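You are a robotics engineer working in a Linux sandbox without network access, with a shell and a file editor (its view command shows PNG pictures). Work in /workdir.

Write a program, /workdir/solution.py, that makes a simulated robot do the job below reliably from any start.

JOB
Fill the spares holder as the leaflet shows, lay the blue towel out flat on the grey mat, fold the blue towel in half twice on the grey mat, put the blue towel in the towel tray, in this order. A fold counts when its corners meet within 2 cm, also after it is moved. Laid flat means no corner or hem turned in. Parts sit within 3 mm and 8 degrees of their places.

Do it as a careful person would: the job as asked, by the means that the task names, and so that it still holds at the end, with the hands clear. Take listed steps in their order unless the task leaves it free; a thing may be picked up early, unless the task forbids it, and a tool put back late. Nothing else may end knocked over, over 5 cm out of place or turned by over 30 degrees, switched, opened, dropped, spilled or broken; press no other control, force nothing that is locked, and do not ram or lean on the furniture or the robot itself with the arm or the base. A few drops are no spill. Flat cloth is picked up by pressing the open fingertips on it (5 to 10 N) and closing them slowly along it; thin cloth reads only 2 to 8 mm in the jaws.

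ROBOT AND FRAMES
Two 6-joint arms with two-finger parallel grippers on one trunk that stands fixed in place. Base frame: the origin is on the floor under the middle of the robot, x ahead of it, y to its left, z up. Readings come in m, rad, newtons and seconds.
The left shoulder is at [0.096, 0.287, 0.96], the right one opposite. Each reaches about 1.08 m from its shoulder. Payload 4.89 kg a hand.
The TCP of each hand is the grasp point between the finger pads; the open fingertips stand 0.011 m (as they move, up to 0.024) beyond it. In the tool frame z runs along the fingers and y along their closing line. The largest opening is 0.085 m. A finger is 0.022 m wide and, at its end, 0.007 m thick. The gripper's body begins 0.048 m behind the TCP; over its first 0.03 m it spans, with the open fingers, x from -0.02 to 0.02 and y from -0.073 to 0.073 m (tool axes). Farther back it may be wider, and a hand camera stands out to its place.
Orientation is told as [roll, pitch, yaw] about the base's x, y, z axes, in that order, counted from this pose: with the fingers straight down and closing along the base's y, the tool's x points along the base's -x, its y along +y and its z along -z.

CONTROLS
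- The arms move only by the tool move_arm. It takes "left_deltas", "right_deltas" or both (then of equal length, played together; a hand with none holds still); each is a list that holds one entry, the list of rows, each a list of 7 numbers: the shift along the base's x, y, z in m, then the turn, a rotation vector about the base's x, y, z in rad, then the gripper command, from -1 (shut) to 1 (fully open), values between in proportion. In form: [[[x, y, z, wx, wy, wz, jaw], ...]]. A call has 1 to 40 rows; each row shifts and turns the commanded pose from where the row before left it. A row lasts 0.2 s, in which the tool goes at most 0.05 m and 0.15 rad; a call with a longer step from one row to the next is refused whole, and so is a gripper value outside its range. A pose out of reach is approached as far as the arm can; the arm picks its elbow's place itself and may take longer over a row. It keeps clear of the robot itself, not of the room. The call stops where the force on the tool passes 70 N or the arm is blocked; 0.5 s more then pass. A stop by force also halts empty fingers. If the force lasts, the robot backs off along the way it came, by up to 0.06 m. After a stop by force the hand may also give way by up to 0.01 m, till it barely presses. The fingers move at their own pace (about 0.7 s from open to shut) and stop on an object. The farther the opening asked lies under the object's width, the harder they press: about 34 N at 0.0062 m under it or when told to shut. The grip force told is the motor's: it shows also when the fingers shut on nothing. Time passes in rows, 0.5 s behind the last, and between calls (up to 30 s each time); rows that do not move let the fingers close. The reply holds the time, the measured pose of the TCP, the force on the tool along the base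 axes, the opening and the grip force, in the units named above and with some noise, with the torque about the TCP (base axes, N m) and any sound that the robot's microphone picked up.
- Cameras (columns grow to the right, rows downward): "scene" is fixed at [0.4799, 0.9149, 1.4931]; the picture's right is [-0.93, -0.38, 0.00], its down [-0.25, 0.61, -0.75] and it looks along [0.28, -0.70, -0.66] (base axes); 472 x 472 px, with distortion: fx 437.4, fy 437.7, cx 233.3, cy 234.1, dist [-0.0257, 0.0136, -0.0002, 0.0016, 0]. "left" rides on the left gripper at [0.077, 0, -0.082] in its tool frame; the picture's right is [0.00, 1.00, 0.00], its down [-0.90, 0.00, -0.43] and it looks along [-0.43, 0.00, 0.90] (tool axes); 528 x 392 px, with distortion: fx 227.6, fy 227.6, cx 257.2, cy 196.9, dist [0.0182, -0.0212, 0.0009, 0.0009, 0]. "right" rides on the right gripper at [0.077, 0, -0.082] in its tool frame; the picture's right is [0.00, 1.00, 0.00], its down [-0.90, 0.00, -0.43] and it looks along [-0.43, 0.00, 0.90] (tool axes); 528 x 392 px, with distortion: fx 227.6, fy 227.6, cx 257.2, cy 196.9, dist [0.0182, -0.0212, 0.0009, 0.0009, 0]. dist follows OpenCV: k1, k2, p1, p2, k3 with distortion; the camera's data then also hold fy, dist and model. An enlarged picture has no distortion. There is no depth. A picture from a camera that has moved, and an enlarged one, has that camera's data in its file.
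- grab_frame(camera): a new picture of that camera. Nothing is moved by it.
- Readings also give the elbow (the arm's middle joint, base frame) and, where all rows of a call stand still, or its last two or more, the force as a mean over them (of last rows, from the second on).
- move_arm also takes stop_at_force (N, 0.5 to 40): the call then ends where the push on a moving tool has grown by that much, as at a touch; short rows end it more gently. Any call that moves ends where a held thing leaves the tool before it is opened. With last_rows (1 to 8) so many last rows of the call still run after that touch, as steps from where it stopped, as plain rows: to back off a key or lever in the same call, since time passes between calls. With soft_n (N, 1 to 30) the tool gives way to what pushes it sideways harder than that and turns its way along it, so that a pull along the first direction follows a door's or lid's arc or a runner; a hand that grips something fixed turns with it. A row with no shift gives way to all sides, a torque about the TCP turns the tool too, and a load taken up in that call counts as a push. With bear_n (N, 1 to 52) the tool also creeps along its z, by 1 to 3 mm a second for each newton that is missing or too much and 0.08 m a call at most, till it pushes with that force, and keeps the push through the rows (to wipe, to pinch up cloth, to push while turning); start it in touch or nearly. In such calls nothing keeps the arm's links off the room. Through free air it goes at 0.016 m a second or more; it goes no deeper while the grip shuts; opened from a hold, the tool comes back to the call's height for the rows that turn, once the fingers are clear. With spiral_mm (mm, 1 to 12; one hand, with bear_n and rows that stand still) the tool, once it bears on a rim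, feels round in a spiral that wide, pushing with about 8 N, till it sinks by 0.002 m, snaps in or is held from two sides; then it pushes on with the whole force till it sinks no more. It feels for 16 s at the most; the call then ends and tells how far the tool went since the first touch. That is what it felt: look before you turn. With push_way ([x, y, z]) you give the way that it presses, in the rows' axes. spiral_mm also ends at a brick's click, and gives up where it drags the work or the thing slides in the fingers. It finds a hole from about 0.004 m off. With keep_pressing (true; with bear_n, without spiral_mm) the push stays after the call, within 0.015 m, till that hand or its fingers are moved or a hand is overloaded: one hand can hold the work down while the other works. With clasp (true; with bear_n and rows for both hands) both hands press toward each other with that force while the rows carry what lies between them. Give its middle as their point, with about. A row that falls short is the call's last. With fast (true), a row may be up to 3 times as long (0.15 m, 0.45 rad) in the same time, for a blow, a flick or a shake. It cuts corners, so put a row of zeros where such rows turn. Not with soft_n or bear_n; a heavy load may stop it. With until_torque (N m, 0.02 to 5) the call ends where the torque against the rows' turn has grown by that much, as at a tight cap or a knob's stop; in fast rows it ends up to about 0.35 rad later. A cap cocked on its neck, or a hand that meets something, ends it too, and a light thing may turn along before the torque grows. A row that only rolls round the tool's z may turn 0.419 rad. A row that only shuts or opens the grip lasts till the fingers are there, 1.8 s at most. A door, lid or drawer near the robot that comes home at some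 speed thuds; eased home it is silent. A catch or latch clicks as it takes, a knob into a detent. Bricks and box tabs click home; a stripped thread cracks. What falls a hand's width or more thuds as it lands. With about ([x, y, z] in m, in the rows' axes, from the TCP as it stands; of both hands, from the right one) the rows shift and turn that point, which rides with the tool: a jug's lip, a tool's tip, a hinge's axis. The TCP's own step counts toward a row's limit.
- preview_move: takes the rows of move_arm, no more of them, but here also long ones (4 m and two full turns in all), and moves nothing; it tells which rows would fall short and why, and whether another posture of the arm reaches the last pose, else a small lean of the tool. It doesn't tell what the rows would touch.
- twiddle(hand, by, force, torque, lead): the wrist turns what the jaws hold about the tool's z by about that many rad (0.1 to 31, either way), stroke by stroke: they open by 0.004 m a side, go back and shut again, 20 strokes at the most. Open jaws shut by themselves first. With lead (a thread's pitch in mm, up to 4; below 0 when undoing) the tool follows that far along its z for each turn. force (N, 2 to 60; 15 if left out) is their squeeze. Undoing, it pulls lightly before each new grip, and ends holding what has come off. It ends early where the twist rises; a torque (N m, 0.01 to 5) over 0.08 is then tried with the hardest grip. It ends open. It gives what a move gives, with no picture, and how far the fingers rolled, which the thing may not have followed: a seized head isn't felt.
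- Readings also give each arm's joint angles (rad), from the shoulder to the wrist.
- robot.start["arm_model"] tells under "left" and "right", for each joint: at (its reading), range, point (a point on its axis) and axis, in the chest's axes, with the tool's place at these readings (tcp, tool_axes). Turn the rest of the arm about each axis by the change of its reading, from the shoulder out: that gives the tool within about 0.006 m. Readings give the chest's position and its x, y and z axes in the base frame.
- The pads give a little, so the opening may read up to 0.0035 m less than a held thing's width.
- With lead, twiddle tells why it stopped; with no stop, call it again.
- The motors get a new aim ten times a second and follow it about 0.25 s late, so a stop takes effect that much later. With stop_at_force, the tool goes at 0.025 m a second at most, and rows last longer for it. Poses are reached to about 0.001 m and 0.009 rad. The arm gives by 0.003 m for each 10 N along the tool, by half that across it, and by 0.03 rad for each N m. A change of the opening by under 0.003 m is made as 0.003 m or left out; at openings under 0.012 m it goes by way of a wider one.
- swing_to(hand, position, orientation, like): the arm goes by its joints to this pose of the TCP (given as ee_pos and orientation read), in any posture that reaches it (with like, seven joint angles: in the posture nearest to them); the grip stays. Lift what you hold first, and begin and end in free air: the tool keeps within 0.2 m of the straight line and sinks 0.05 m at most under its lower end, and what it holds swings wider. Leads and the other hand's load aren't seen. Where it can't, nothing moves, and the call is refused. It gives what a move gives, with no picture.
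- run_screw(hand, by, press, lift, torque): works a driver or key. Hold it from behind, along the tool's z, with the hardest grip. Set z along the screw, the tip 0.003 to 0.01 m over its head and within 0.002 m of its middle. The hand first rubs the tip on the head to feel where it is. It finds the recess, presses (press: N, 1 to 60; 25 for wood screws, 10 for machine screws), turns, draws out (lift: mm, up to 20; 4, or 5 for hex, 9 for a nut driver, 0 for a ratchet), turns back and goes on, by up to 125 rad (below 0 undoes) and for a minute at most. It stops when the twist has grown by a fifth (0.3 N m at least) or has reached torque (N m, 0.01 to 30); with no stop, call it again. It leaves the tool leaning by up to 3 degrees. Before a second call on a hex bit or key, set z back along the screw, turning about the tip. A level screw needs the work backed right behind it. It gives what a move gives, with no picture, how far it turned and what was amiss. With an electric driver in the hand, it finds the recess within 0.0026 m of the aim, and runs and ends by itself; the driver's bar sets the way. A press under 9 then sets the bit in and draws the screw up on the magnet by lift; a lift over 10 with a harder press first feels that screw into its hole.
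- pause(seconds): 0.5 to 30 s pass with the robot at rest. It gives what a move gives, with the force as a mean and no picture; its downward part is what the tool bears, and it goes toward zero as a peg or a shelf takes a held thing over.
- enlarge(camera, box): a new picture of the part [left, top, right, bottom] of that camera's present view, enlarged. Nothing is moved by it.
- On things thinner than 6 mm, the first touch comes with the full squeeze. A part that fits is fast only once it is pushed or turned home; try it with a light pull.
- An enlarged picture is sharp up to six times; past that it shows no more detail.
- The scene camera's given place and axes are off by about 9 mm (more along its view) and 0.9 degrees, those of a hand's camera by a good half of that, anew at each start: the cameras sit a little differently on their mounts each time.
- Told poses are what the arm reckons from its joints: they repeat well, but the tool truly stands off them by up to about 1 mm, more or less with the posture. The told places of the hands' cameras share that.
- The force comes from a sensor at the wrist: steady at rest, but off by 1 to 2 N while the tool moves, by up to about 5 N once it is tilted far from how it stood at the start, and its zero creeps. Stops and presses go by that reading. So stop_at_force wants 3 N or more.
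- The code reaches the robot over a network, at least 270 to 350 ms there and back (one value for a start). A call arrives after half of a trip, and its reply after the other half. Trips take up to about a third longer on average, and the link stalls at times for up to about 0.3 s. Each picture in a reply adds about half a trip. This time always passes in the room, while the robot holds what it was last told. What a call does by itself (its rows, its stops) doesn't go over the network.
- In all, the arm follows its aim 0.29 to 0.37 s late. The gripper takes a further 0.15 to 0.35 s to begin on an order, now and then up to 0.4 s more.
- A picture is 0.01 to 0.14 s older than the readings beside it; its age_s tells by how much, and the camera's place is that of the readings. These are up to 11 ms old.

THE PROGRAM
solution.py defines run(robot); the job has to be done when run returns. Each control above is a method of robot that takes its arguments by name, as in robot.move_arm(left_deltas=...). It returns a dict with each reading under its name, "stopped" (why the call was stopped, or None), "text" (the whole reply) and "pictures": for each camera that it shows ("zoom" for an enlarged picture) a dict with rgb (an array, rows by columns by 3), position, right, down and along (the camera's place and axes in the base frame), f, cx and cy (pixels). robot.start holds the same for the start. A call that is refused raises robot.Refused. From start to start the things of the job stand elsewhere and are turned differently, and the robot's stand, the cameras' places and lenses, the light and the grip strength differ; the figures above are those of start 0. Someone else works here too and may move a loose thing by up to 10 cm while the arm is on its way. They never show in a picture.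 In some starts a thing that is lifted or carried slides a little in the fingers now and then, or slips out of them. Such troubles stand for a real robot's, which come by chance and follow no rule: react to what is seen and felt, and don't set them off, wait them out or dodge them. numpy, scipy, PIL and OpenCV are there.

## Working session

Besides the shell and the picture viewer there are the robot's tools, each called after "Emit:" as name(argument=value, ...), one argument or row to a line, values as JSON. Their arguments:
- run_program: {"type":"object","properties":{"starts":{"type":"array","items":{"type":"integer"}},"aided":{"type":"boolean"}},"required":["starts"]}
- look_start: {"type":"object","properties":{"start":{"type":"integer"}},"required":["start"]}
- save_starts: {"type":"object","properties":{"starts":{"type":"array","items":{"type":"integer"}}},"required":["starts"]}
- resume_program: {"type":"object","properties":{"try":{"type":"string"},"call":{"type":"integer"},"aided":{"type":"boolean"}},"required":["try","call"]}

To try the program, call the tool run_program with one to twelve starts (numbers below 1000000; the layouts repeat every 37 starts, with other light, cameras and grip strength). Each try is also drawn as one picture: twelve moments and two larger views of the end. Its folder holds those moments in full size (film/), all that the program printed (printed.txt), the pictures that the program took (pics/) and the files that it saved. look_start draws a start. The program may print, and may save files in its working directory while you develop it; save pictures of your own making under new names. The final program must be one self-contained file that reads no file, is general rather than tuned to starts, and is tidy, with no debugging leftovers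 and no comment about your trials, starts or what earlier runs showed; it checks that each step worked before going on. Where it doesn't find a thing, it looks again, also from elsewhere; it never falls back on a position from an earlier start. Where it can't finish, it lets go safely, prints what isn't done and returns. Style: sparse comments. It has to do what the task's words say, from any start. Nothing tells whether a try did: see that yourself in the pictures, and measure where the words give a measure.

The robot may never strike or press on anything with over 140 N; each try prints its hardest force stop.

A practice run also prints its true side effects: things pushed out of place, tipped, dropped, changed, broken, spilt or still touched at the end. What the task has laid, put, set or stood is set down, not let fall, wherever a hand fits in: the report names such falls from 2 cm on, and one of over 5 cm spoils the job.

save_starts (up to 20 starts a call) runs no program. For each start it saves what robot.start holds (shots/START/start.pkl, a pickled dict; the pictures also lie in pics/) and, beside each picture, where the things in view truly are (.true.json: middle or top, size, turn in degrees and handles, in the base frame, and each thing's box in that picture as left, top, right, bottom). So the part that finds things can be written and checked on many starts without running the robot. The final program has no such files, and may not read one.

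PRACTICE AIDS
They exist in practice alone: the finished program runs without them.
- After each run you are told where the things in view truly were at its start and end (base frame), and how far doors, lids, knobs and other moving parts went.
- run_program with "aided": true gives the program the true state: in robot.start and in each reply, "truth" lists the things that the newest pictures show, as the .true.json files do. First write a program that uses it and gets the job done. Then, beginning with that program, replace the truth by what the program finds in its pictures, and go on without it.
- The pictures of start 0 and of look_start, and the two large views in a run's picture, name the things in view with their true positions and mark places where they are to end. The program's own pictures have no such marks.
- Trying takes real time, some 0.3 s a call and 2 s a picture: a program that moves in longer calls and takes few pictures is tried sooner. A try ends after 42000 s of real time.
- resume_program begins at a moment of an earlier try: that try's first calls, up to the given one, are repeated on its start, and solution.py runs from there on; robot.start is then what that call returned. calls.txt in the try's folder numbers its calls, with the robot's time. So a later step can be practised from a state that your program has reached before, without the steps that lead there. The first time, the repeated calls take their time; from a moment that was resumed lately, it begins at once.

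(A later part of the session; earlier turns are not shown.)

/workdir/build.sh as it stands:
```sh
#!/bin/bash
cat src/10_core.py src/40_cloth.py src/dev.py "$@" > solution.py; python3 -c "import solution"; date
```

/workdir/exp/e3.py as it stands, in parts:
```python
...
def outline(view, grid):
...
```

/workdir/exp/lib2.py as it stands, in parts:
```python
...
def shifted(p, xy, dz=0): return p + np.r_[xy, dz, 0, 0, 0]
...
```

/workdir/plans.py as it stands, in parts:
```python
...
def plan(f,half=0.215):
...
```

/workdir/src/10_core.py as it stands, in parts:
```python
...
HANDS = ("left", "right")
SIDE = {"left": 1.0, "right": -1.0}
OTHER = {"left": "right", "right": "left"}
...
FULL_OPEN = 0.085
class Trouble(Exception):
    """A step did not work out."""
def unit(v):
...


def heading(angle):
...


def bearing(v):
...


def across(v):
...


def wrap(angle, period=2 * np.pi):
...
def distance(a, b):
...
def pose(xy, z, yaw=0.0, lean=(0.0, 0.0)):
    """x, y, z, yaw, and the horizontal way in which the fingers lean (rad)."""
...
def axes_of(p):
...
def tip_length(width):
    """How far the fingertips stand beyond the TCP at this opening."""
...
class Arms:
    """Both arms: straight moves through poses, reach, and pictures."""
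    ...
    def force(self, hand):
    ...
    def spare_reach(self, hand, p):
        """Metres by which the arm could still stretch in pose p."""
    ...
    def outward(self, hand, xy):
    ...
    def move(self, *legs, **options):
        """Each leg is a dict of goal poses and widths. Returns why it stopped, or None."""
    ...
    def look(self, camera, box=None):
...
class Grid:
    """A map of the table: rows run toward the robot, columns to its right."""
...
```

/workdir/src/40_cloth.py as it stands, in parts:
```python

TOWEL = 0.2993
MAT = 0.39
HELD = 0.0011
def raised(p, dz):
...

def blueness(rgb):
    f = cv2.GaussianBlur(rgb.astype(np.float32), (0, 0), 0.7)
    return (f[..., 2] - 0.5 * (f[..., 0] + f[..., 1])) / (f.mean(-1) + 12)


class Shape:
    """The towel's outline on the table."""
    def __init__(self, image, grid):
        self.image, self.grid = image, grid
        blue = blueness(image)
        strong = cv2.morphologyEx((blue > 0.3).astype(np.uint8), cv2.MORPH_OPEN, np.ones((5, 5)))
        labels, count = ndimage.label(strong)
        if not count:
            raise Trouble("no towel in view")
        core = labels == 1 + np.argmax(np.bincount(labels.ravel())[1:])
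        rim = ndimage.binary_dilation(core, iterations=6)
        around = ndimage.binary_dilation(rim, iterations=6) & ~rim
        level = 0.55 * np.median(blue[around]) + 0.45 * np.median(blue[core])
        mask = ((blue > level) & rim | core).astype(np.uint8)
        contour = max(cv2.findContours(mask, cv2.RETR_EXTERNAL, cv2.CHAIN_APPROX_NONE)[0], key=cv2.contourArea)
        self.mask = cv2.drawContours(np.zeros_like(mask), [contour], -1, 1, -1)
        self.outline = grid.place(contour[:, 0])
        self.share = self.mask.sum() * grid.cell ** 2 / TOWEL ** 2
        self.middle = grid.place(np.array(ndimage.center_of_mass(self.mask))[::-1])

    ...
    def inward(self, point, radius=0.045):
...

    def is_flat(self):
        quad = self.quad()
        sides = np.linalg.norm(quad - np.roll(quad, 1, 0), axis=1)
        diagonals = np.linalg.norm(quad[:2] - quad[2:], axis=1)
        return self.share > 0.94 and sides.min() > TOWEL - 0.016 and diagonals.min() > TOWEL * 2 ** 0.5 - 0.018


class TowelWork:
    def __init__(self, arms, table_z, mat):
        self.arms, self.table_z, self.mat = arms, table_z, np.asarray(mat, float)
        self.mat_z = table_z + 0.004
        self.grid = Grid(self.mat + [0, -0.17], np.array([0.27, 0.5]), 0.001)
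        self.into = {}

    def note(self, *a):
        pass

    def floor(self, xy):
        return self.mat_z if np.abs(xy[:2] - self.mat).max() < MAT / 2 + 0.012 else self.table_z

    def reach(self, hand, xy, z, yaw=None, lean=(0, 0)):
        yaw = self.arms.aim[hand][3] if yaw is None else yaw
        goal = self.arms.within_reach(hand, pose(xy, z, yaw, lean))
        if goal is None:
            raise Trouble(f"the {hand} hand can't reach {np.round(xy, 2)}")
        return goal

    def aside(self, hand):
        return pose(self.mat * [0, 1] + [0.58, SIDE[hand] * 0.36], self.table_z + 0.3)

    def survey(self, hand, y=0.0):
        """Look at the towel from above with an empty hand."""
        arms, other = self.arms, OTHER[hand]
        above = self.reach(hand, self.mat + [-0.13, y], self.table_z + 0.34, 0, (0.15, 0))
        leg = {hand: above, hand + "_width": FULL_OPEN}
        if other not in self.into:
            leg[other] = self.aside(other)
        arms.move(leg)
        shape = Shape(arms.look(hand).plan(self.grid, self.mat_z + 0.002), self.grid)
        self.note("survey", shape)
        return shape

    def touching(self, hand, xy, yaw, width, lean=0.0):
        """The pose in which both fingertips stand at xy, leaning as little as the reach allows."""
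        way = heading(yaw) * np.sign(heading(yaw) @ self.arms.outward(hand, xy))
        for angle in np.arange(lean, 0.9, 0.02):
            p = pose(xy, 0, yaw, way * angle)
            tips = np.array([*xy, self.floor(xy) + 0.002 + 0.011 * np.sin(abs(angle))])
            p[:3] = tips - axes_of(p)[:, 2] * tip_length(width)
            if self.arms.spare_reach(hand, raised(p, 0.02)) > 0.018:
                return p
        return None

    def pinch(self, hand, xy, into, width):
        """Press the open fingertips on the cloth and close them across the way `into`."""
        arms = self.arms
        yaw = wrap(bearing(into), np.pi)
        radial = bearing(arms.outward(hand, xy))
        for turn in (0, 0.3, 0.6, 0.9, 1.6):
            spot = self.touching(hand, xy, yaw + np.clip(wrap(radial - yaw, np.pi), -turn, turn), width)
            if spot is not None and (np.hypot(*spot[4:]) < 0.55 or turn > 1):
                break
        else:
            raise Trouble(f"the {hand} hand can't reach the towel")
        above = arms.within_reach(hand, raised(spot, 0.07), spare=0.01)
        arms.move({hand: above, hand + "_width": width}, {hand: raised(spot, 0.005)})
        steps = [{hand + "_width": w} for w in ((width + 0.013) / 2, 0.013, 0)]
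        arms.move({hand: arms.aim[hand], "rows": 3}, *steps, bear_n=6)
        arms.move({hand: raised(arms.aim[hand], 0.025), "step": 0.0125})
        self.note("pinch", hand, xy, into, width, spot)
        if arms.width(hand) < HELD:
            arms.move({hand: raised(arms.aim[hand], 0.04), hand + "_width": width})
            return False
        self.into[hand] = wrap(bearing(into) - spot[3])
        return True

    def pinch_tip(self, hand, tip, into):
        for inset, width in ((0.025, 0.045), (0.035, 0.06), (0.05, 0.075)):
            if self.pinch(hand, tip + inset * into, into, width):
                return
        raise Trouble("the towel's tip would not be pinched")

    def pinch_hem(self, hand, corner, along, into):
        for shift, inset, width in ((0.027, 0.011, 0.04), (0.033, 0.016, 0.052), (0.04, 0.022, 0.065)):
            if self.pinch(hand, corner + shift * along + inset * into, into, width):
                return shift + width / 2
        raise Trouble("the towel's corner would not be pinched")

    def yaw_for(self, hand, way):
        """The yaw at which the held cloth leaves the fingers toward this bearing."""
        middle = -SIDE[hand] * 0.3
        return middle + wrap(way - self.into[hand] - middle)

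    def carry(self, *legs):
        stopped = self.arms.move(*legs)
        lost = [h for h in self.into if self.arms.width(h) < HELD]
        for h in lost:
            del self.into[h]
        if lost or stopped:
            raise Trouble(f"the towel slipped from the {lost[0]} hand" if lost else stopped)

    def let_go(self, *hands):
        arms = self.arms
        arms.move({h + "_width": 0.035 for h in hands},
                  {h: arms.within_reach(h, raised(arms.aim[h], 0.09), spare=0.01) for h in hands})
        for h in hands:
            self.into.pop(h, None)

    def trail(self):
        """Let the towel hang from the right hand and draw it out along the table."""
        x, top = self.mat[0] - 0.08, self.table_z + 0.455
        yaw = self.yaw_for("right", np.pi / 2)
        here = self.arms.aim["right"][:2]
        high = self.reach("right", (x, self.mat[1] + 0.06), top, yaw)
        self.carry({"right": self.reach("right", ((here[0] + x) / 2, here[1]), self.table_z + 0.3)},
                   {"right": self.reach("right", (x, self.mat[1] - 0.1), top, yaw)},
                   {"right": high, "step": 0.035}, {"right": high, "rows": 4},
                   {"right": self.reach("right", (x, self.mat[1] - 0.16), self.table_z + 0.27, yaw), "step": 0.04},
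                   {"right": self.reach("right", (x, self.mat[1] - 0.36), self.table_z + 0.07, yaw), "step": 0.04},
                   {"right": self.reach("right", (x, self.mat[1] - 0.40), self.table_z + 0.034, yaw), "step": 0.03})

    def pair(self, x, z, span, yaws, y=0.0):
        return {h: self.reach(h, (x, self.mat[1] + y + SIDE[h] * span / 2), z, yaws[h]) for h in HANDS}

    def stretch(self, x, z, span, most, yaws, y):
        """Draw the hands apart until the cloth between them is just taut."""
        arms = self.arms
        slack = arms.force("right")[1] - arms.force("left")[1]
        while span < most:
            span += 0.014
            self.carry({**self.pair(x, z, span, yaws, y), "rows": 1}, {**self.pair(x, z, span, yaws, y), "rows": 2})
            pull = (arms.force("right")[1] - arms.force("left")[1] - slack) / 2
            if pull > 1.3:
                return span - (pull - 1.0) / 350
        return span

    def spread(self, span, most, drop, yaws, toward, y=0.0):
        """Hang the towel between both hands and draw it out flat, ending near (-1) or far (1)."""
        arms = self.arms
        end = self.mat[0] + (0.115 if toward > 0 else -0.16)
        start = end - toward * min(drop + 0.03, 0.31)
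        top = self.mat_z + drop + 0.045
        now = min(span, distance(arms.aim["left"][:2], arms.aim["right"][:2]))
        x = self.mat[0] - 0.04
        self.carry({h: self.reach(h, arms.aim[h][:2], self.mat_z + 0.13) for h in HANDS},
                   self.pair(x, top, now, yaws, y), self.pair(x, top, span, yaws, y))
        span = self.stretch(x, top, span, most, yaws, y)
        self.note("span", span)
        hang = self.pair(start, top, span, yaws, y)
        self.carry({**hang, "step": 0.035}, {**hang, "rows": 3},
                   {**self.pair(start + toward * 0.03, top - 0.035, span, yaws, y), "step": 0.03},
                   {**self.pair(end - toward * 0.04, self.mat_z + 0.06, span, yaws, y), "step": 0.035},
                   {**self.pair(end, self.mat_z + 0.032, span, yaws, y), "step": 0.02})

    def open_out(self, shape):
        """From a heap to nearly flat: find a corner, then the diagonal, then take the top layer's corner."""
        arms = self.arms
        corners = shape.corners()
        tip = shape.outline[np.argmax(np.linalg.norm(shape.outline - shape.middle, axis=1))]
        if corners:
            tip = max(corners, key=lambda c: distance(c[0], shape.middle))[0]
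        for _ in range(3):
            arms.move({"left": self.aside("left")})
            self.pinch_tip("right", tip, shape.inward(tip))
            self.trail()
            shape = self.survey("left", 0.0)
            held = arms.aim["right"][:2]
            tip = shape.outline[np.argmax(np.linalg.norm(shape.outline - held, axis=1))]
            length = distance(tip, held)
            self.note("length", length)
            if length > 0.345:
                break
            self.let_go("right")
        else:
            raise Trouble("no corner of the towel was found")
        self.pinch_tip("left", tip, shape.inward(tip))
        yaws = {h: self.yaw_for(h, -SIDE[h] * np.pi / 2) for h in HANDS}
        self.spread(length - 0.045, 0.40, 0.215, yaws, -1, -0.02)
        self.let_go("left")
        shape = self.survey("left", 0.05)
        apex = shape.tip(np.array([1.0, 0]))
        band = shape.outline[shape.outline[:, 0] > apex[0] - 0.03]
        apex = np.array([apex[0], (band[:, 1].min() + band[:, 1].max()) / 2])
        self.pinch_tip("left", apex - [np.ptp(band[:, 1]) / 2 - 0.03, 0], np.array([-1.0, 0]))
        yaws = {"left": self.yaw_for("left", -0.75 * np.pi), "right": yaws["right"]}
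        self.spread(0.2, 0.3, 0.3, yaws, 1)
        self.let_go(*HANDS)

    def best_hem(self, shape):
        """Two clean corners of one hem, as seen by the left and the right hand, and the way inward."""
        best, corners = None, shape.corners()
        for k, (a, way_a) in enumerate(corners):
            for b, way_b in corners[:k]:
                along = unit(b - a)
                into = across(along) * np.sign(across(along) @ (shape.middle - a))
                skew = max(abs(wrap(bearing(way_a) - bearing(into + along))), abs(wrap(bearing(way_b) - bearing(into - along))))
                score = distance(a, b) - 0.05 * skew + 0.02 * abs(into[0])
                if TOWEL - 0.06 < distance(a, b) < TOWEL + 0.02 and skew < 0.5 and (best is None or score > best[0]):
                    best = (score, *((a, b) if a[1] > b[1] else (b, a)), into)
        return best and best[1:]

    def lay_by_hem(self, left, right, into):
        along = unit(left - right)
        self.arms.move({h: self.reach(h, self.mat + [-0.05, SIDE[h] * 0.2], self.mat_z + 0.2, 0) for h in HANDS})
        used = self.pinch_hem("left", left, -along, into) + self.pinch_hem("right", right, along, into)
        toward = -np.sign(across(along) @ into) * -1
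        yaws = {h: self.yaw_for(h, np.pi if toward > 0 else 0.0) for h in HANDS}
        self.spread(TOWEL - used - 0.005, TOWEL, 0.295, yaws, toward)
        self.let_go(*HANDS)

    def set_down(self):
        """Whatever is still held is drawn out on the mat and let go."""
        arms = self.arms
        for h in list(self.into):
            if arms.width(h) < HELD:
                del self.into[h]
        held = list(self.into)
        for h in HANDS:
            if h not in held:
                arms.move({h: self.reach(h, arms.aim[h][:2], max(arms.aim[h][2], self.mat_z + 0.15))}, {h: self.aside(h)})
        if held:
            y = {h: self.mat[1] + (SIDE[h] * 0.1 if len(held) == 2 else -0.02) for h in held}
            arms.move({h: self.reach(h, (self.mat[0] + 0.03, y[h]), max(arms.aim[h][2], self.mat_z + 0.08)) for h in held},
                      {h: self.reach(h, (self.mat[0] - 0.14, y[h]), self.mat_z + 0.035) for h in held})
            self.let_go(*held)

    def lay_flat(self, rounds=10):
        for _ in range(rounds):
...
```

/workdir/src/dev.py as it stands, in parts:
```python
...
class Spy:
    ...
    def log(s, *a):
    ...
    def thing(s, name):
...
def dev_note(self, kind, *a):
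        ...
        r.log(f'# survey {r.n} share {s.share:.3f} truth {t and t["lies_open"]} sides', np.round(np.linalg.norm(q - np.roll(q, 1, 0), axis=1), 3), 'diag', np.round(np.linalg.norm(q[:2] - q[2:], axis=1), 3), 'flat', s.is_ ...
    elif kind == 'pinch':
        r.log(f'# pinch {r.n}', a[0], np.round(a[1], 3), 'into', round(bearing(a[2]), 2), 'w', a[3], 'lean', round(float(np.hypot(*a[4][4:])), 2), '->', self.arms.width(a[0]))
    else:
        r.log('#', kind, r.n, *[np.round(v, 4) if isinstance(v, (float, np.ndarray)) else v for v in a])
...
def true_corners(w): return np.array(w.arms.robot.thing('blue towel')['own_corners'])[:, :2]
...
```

View /workdir/view/a.png

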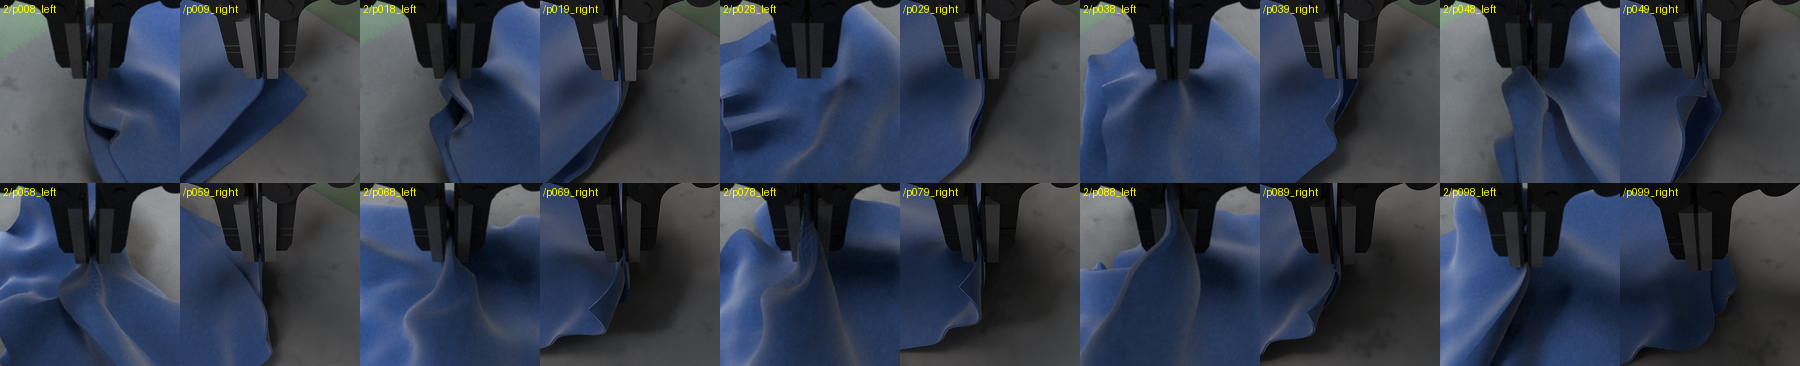

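```bash
cd /workdir
python3 - <<'E'
s=open('/workdir/src/40_cloth.py').read()
head=s[:s.index('class TowelWork')]
head=head.replace("TOWEL = 0.2993","TOWEL = (0.28, 0.32)").replace("/ TOWEL ** 2","/ np.prod(TOWEL)")
head=head.replace('''def blueness''','''def shifted(p, xy, dz=0.0):
    return p + np.array([xy[0], xy[1], dz, 0, 0, 0])


def fingertips(p, width=0.0):
    return p[:3] + axes_of(p)[:, 2] * tip_length(width)


def blueness''')
head=head[:head.index('    def is_flat')]+'''    def named(self):
        """The four tips by (near or far, hand)."""
        quad = self.quad()
        first = np.argmax(quad @ [1, 1])
        keys = (("far", "left"), ("near", "left"), ("near", "right"), ("far", "right"))
        return dict(zip(keys, np.roll(quad, -first, 0)))

    def is_flat(self):
        quad = self.quad()
        sides = np.linalg.norm(quad - np.roll(quad, 1, 0), axis=1)
        wanted = np.tile(TOWEL if sides[0] < sides[1] else TOWEL[::-1], 2)
        diagonals = np.linalg.norm(quad[:2] - quad[2:], axis=1)
        return self.share > 0.96 and (wanted - sides).max() < 0.012 and diagonals.min() > np.hypot(*TOWEL) - 0.015


'''
body='''class TowelWork:
    def __init__(self, arms, table_z, mat):
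        self.arms, self.table_z, self.mat = arms, table_z, np.asarray(mat, float)
        self.mat_z = table_z + 0.004
        self.grid = Grid(self.mat + [0, -0.17], np.array([0.27, 0.5]), 0.001)
        self.holding = set()

    def note(self, *a):
        pass

    def snap(self, p):
        return p

    def floor(self, xy):
        return self.mat_z if np.abs(xy[:2] - self.mat).max() < MAT / 2 + 0.012 else self.table_z

    def tips(self, hand, xy, z, yaw=None, lean=(0.0, 0.0), width=0.0, way=None):
        """The pose with the fingertips at xy and their lowest edge at z, leaning on as the reach needs."""
        arms = self.arms
        yaw = arms.aim[hand][3] if yaw is None else yaw
        way = arms.outward(hand, xy) if way is None else way
        for extra in np.arange(0, 1.2, 0.02):
            p = pose(xy, z, yaw, lean + way * extra)
            axes = axes_of(p)
            p[:3] -= axes[:, 2] * tip_length(width)
            p[2] += abs(axes[2, 0]) * 0.011 + abs(axes[2, 1]) * (width / 2 + 0.007)
            if arms.spare_reach(hand, raised(p, 0.015)) > 0.016:
                return p
        raise Trouble(f"the {hand} hand can't reach {np.round(xy, 2)}")

    def above(self, hand, p, dz):
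        tips = fingertips(p)
        return self.tips(hand, tips[:2], tips[2] + dz, p[3], p[4:])

    def touching(self, hand, xy, z, yaw, width, lean=(0.0, 0.0)):
        """As tips, but leaning only so that both fingers stay level."""
        way = heading(yaw) * np.sign(heading(yaw) @ self.arms.outward(hand, xy))
        p = self.tips(hand, xy, z, yaw, lean, width, way)
        if np.hypot(*p[4:]) > 0.75:
            raise Trouble(f"the {hand} hand can't reach the towel")
        return p

    def level_yaw(self, hand, xy, yaw, width):
        """The yaw next to the wanted one at which the hand can touch down at xy."""
        radial = bearing(self.arms.outward(hand, xy))
        for turn in (0, 0.25, 0.5, 0.8, 1.6):
            tried = yaw + np.clip(wrap(radial - yaw, np.pi), -turn, turn)
            try:
                if np.hypot(*self.touching(hand, xy, self.mat_z, tried, width)[4:]) < 0.62:
                    break
            except Trouble:
                pass
        return tried

    def aside(self, hand):
        return pose(self.mat * [0, 1] + [0.58, SIDE[hand] * 0.36], self.table_z + 0.3)

    def survey(self, hand, y=0.0):
        """Look at the towel from above with an empty hand."""
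        arms, other = self.arms, OTHER[hand]
        leg = {hand: self.tips(hand, self.mat + [-0.13, y], self.table_z + 0.3, 0, (0.15, 0)), hand + "_width": FULL_OPEN}
        if other not in self.holding:
            leg[other] = self.aside(other)
        arms.move(leg)
        shape = Shape(arms.look(hand).plan(self.grid, self.mat_z + 0.002), self.grid)
        self.note("survey", shape)
        return shape

    def close_on(self, spots, width, creep):
        """Press the open fingertips down and close them; the hand moves by creep as they do."""
        arms = self.arms
        arms.move({**{h: self.above(h, p, 0.06) for h, p in spots.items()}, **{h + "_width": width for h in spots}},
                  {h: raised(p, 0.003) for h, p in spots.items()})
        arms.move({**{h: arms.aim[h] for h in spots}, "rows": 5}, bear_n=6)
        most = {h: shifted(arms.aim[h], creep[h] * (width - 0.013) / 2) for h in spots}
        shut = {h: shifted(most[h], creep[h] * 0.005) for h in spots}
        arms.move({**most, **{h + "_width": 0.013 for h in spots}, "gently": True, "rows": 4},
                  {**shut, **{h + "_width": 0.0 for h in spots}}, bear_n=6)
        arms.move({**{h: raised(arms.aim[h], 0.018) for h in spots}, "step": 0.009})
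        self.holding |= {h for h in spots if arms.width(h) >= HELD}
        self.note("grip", width, [(h, arms.width(h), round(float(np.hypot(*spots[h][4:])), 2)) for h in spots])

    def pinch(self, hand, xy, yaw, width):
        """Gather the top layer between the fingers."""
        yaw = self.level_yaw(hand, xy, yaw, width)
        self.close_on({hand: self.touching(hand, xy, self.floor(xy) + 0.004, yaw, width)}, width, {hand: np.zeros(2)})
        return hand in self.holding

    def scoop(self, edges, depth=0.025, layers=1):
        """One finger holds the cloth down inside its edge; the other sweeps the edge up against it.

        edges gives each hand the edge's point, the way inward and the yaw.
        """
        width, spots, creep = depth + 0.014, {}, {}
        for h, (edge, into, yaw) in edges.items():
            yaw = self.level_yaw(h, edge, yaw, width)
            creep[h] = across(heading(yaw)) * np.sign(across(heading(yaw)) @ into)
            middle = edge + into * depth - creep[h] * width / 2
            tilt = 0.07 if layers == 1 else 0.11
            spots[h] = self.touching(h, middle, self.floor(edge), yaw, width, creep[h] * tilt)
        self.close_on(spots, width, creep)

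    def take_tip(self, hand, tip, into, yaw):
        """Scoop up a tip of the cloth or, failing that, pinch it."""
        self.scoop({hand: (tip, into, yaw)})
        for inset, width in ((0.025, 0.045), (0.035, 0.06), (0.05, 0.075)):
            if hand in self.holding or self.pinch(hand, tip + inset * into, yaw, width):
                return
        raise Trouble("the towel's tip would not be picked up")

    def carry(self, *legs):
        stopped = self.arms.move(*legs)
        lost = {h for h in self.holding if self.arms.width(h) < HELD}
        self.holding -= lost
        if lost or stopped:
            raise Trouble(f"the towel slipped from the {lost.pop()} hand" if lost else stopped)

    def let_go(self, *hands):
        arms = self.arms
        arms.move({h + "_width": 0.035 for h in hands}, {h: self.above(h, arms.aim[h], 0.09) for h in hands})
        self.holding -= set(hands)

    def wipe_out(self, ways, depth, z):
        """Open, tip the held edge outward with the inner finger and pat it down on height z."""
        arms = self.arms
        ends = {h: fingertips(arms.aim[h])[:2] + way * (depth + 0.004) for h, way in ways.items()}

        def at(dz):
            return {h: self.tips(h, ends[h], z + dz, lean=arms.aim[h][4:], width=0.016) for h in ways}

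        arms.move({h + "_width": 0.016 for h in ways}, {**at(0.005), "step": 0.012}, {**at(-0.001), "rows": 2})
        arms.move(at(0.06))
        self.holding -= set(ways)

    def drag(self, strokes):
        """Press the closed fingertips on the cloth and slide it from one place to another."""
        arms = self.arms
        spots = {}
        for h, (start, end) in strokes.items():
            lean = max((self.tips(h, xy, self.mat_z)[4:] for xy in (start, end)), key=np.linalg.norm)
            spots[h] = self.tips(h, start, self.floor(start) + 0.002, wrap(bearing(arms.outward(h, start)), np.pi), lean)
        arms.move({**{h: self.above(h, p, 0.06) for h, p in spots.items()}, **{h + "_width": 0.0 for h in spots}}, spots)
        arms.move({**spots, "rows": 5}, {**{h: shifted(spots[h], b - a) for h, (a, b) in strokes.items()}, "step": 0.008}, bear_n=3)
        arms.move({h: self.above(h, arms.aim[h], 0.06) for h in spots})

    def trail(self, yaw):
        """Let the towel hang from the right hand and draw it out along the table."""
        x, top = self.mat[0] - 0.08, self.table_z + 0.455
        here = self.arms.aim["right"][:2]

        def at(y, z):
            return {"right": self.tips("right", (x, self.mat[1] + y), z, yaw), "step": 0.04}

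        self.carry({"right": self.tips("right", ((here[0] + x) / 2, here[1]), self.table_z + 0.28)},
                   at(-0.1, top), at(0.08, top), {**at(0.08, top), "rows": 3}, at(0.0, top - 0.06),
                   at(-0.18, self.table_z + 0.24), at(-0.38, self.table_z + 0.05), at(-0.42, self.table_z + 0.012))

    def pair(self, x, z, span, yaws, y=0.0):
        return {h: self.tips(h, (x, self.mat[1] + y + SIDE[h] * span / 2), z, yaws[h]) for h in HANDS}

    def stretch(self, x, z, span, most, yaws, y, wanted):
        """Draw the hands apart until the cloth between them pulls with the wanted force."""
        arms = self.arms
        self.carry(self.pair(x, z, span, yaws, y), {**self.pair(x, z, span, yaws, y), "rows": 2})
        slack = arms.force("right")[1] - arms.force("left")[1]
        while span < most:
            span += 0.012
            self.carry(self.pair(x, z, span, yaws, y), {**self.pair(x, z, span, yaws, y), "rows": 2})
            pull = (arms.force("right")[1] - arms.force("left")[1] - slack) / 2
            if pull > 1.2:
                return span + (wanted - pull) / 400
        return span

    def hang(self, x, z, span, most, yaws, y=0.0, pull=3.0):
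        arms = self.arms
        now = min(span, distance(*(fingertips(arms.aim[h])[:2] for h in HANDS)))
        self.carry({h: self.above(h, arms.aim[h], 0.1) for h in HANDS}, self.pair(x, z, now, yaws, y))
        span = self.stretch(x, z, span, most, yaws, y, pull)
        self.note("span", span)
        return span

    def lay(self, start, end, drop, span, yaws, y=0.0):
        """Glide the hanging towel onto the mat so that its lower hem trails from start on."""
        way = np.sign(end - start)

        def at(x, height, step=0.03):
            return {**self.pair(x, self.mat_z + height, span, yaws, y), "step": step}

        self.carry(at(start, drop + 0.02), {**at(start, drop + 0.02), "rows": 3}, at(start + way * 0.07, drop - 0.035, 0.02),
                   at(end - way * 0.04, 0.03), at(end, 0.006, 0.015))

    def open_out(self, shape):
        """From a heap to nearly flat: find a corner, then the diagonal, then take the top layer's corner."""
        arms = self.arms
        corners = shape.corners()
        tip = shape.outline[np.argmax(np.linalg.norm(shape.outline - shape.middle, axis=1))]
        if corners:
            tip = max(corners, key=lambda c: distance(c[0], shape.middle))[0]
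        for _ in range(3):
            arms.move({"left": self.aside("left")})
            into = shape.inward(tip)
            self.take_tip("right", self.snap(tip), into, wrap(bearing(into) + np.pi / 2, np.pi))
            self.trail(0.0)
            shape = self.survey("left", 0.0)
            held = fingertips(arms.aim["right"])[:2]
            tip = shape.outline[np.argmax(np.linalg.norm(shape.outline - held, axis=1))]
            length = distance(tip, held)
            self.note("length", length)
            if length > 0.36:
                break
            self.let_go("right")
        else:
            raise Trouble("no corner of the towel was found")
        into = shape.inward(tip)
        self.take_tip("left", self.snap(tip), into, wrap(bearing(into) + np.pi / 2, np.pi))
        yaws = {h: 0.0 for h in HANDS}
        span = self.hang(self.mat[0] + 0.02, self.mat_z + 0.24, length - 0.06, 0.41, yaws, -0.03, 1.5)
        self.lay(self.mat[0] + 0.1, self.mat[0] - 0.16, 0.21, span, yaws, -0.03)
        self.let_go("left")
        shape = self.survey("left", 0.05)
        apex = shape.tip(np.array([1.0, 0]))
        band = shape.outline[shape.outline[:, 0] > apex[0] - 0.03]
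        spot = np.array([apex[0] + 0.005 - np.ptp(band[:, 1]) / 2, (band[:, 1].min() + band[:, 1].max()) / 2])
        if not any(self.pinch("left", spot - [back, 0], 0.0, width) for back, width in ((0, 0.045), (0.01, 0.06))):
            raise Trouble("the top layer would not be pinched")
        yaws = {"left": np.pi / 4, "right": np.pi / 4}
        span = self.hang(self.mat[0] - 0.1, self.mat_z + 0.34, 0.2, 0.31, yaws)
        self.lay(self.mat[0] - 0.19, self.mat[0] + 0.145, 0.3, span, yaws)
        self.let_go(*HANDS)

    def diagonals(self, corners, end):
        other = "near" if end == "far" else "far"
        return {h: unit(unit(corners[other, h] - corners[end, h]) + unit(corners[end, OTHER[h]] - corners[end, h])) for h in HANDS}

    def take_corners(self, corners, end):
        """Scoop up both near or both far corners; each hand's yaw points along the pads toward their hem."""
        ways = self.diagonals(corners, end)
        turn = 1 if end == "far" else -1
        edges = {h: (self.snap(corners[end, h]), ways[h], wrap(bearing(ways[h]) + turn * SIDE[h] * np.pi / 2)) for h in HANDS}
        self.arms.move({h: self.tips(h, edge + 0.02 * way, self.mat_z + 0.14, yaw) for h, (edge, way, yaw) in edges.items()})
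        for depth in (0.025, 0.032, 0.042):
            self.scoop({h: edges[h] for h in HANDS if h not in self.holding}, depth)
            if len(self.holding) == 2:
                return depth
        raise Trouble("a corner of the towel would not be picked up")

    def lay_again(self, shape):
        """Hang the towel by its near corners and lay it down the other way up."""
        corners = {k: self.snap(p) for k, p in shape.named().items()}
        depth = self.take_corners(corners, "near")
        yaws = {h: -SIDE[h] * np.pi / 4 for h in HANDS}
        seen = distance(corners["near", "left"], corners["near", "right"])
        span = self.hang(self.mat[0] - 0.12, self.mat_z + 0.35, min(seen - 0.05, 0.265), 0.31, yaws)
        drop = TOWEL[span < 0.268] - 0.015
        self.lay(self.mat[0] - 0.19, self.mat[0] + drop / 2 + 0.005, drop, span, yaws)
        self.wipe_out({h: unit([1, SIDE[h]]) for h in HANDS}, depth, self.mat_z + 0.002)

    def set_down(self):
        """Whatever is still held is drawn out on the mat and let go."""
        arms = self.arms
        held = [h for h in self.holding if arms.width(h) >= HELD]
        self.holding = set(held)
        for h in HANDS:
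            if h not in held:
                arms.move({h: self.above(h, arms.aim[h], max(0.0, self.mat_z + 0.15 - arms.aim[h][2]))}, {h: self.aside(h)})
        if held:
            y = {h: self.mat[1] + (SIDE[h] * 0.1 if len(held) == 2 else -0.02) for h in held}
            arms.move({h: self.tips(h, (self.mat[0] + 0.03, y[h]), max(arms.aim[h][2], self.mat_z + 0.06)) for h in held},
                      {h: self.tips(h, (self.mat[0] - 0.14, y[h]), self.mat_z + 0.012) for h in held})
            self.let_go(*held)

    def lay_flat(self, rounds=10):
        for _ in range(rounds):
            try:
                shape = self.survey("right", -0.1)
                if shape.is_flat():
                    return shape
                if shape.share > 0.62:
                    self.lay_again(shape)
                else:
                    self.open_out(shape)
            except Trouble as trouble:
                print("towel:", trouble)
                self.set_down()
        raise Trouble("the towel is not laid flat")
'''
open('/workdir/src/40_cloth.py','w').write(head+body)
d=open('/workdir/src/dev.py').read()
d=d.replace('''    elif kind == 'pinch':
        r.log(f'# pinch {r.n}', a[0], np.round(a[1], 3), 'into', round(bearing(a[2]), 2), 'w', a[3], 'lean', round(float(np.hypot(*a[4][4:])), 2), '->', self.arms.width(a[0]))
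''','')
d+='''def dev_snap(self, p):
    c = true_corners(self); k = np.argmin(np.linalg.norm(c - p, axis=1))
    return c[k] if distance(c[k], p) < 0.014 else p
'''
open('/workdir/src/dev.py','w').write(d)
E
cat > exp/e13.py <<'E'
TowelWork.snap = dev_snap
def run(robot):
    robot = Spy(robot); A = Arms(robot)
    A.move({'left': pose((0.66, 0.2), 1.08, 0, (0.15, 0)), 'right': pose((0.66, -0.2), 1.08, 0, (0.15, 0)), 'left_width': 0.085, 'right_width': 0.085})
    A.look('left'); A.look('right')
    mat = np.array(robot.thing('grey mat')['top'][:2])
    w = TowelWork(A, 0.74, mat)
    for yaw, z, lean, dx, dy in ((1.4, 0.95, 0.0, -0.08, 0), (0.0, 0.88, 0.4, -0.02, 0), (-1.4, 0.95, 0.0, -0.08, 0), (-2.8, 0.90, 0.0, -0.04, 0)):
        A.move({h: pose(mat + [dx, SIDE[h] * 0.19], z, SIDE[h] * yaw, (lean, 0)) for h in HANDS})
        A.look('left'); A.look('right')
    A.move({'left': pose(mat + [-0.10, 0.38], 1.0, 0, (0.3, 0)), 'right': w.aside('right')}); A.look('left')
    A.look('left', [82, 0, 442, 270])
    A.move({'left': pose(mat + [0.07, 0.33], 0.88, 0, (0.4, 0))}); A.look('left')
    A.look('left', [112, 20, 412, 245])
    A.move({'left': pose(mat + [-0.15, 0.38], 0.92, 0, (0.1, 0))}); A.look('left')
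    try: w.lay_flat(4); print('flat')
    except Trouble as e: print(e); w.survey('right', -0.1)
E
./build.sh exp/e13.py
```

```text
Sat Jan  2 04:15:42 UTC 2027
```

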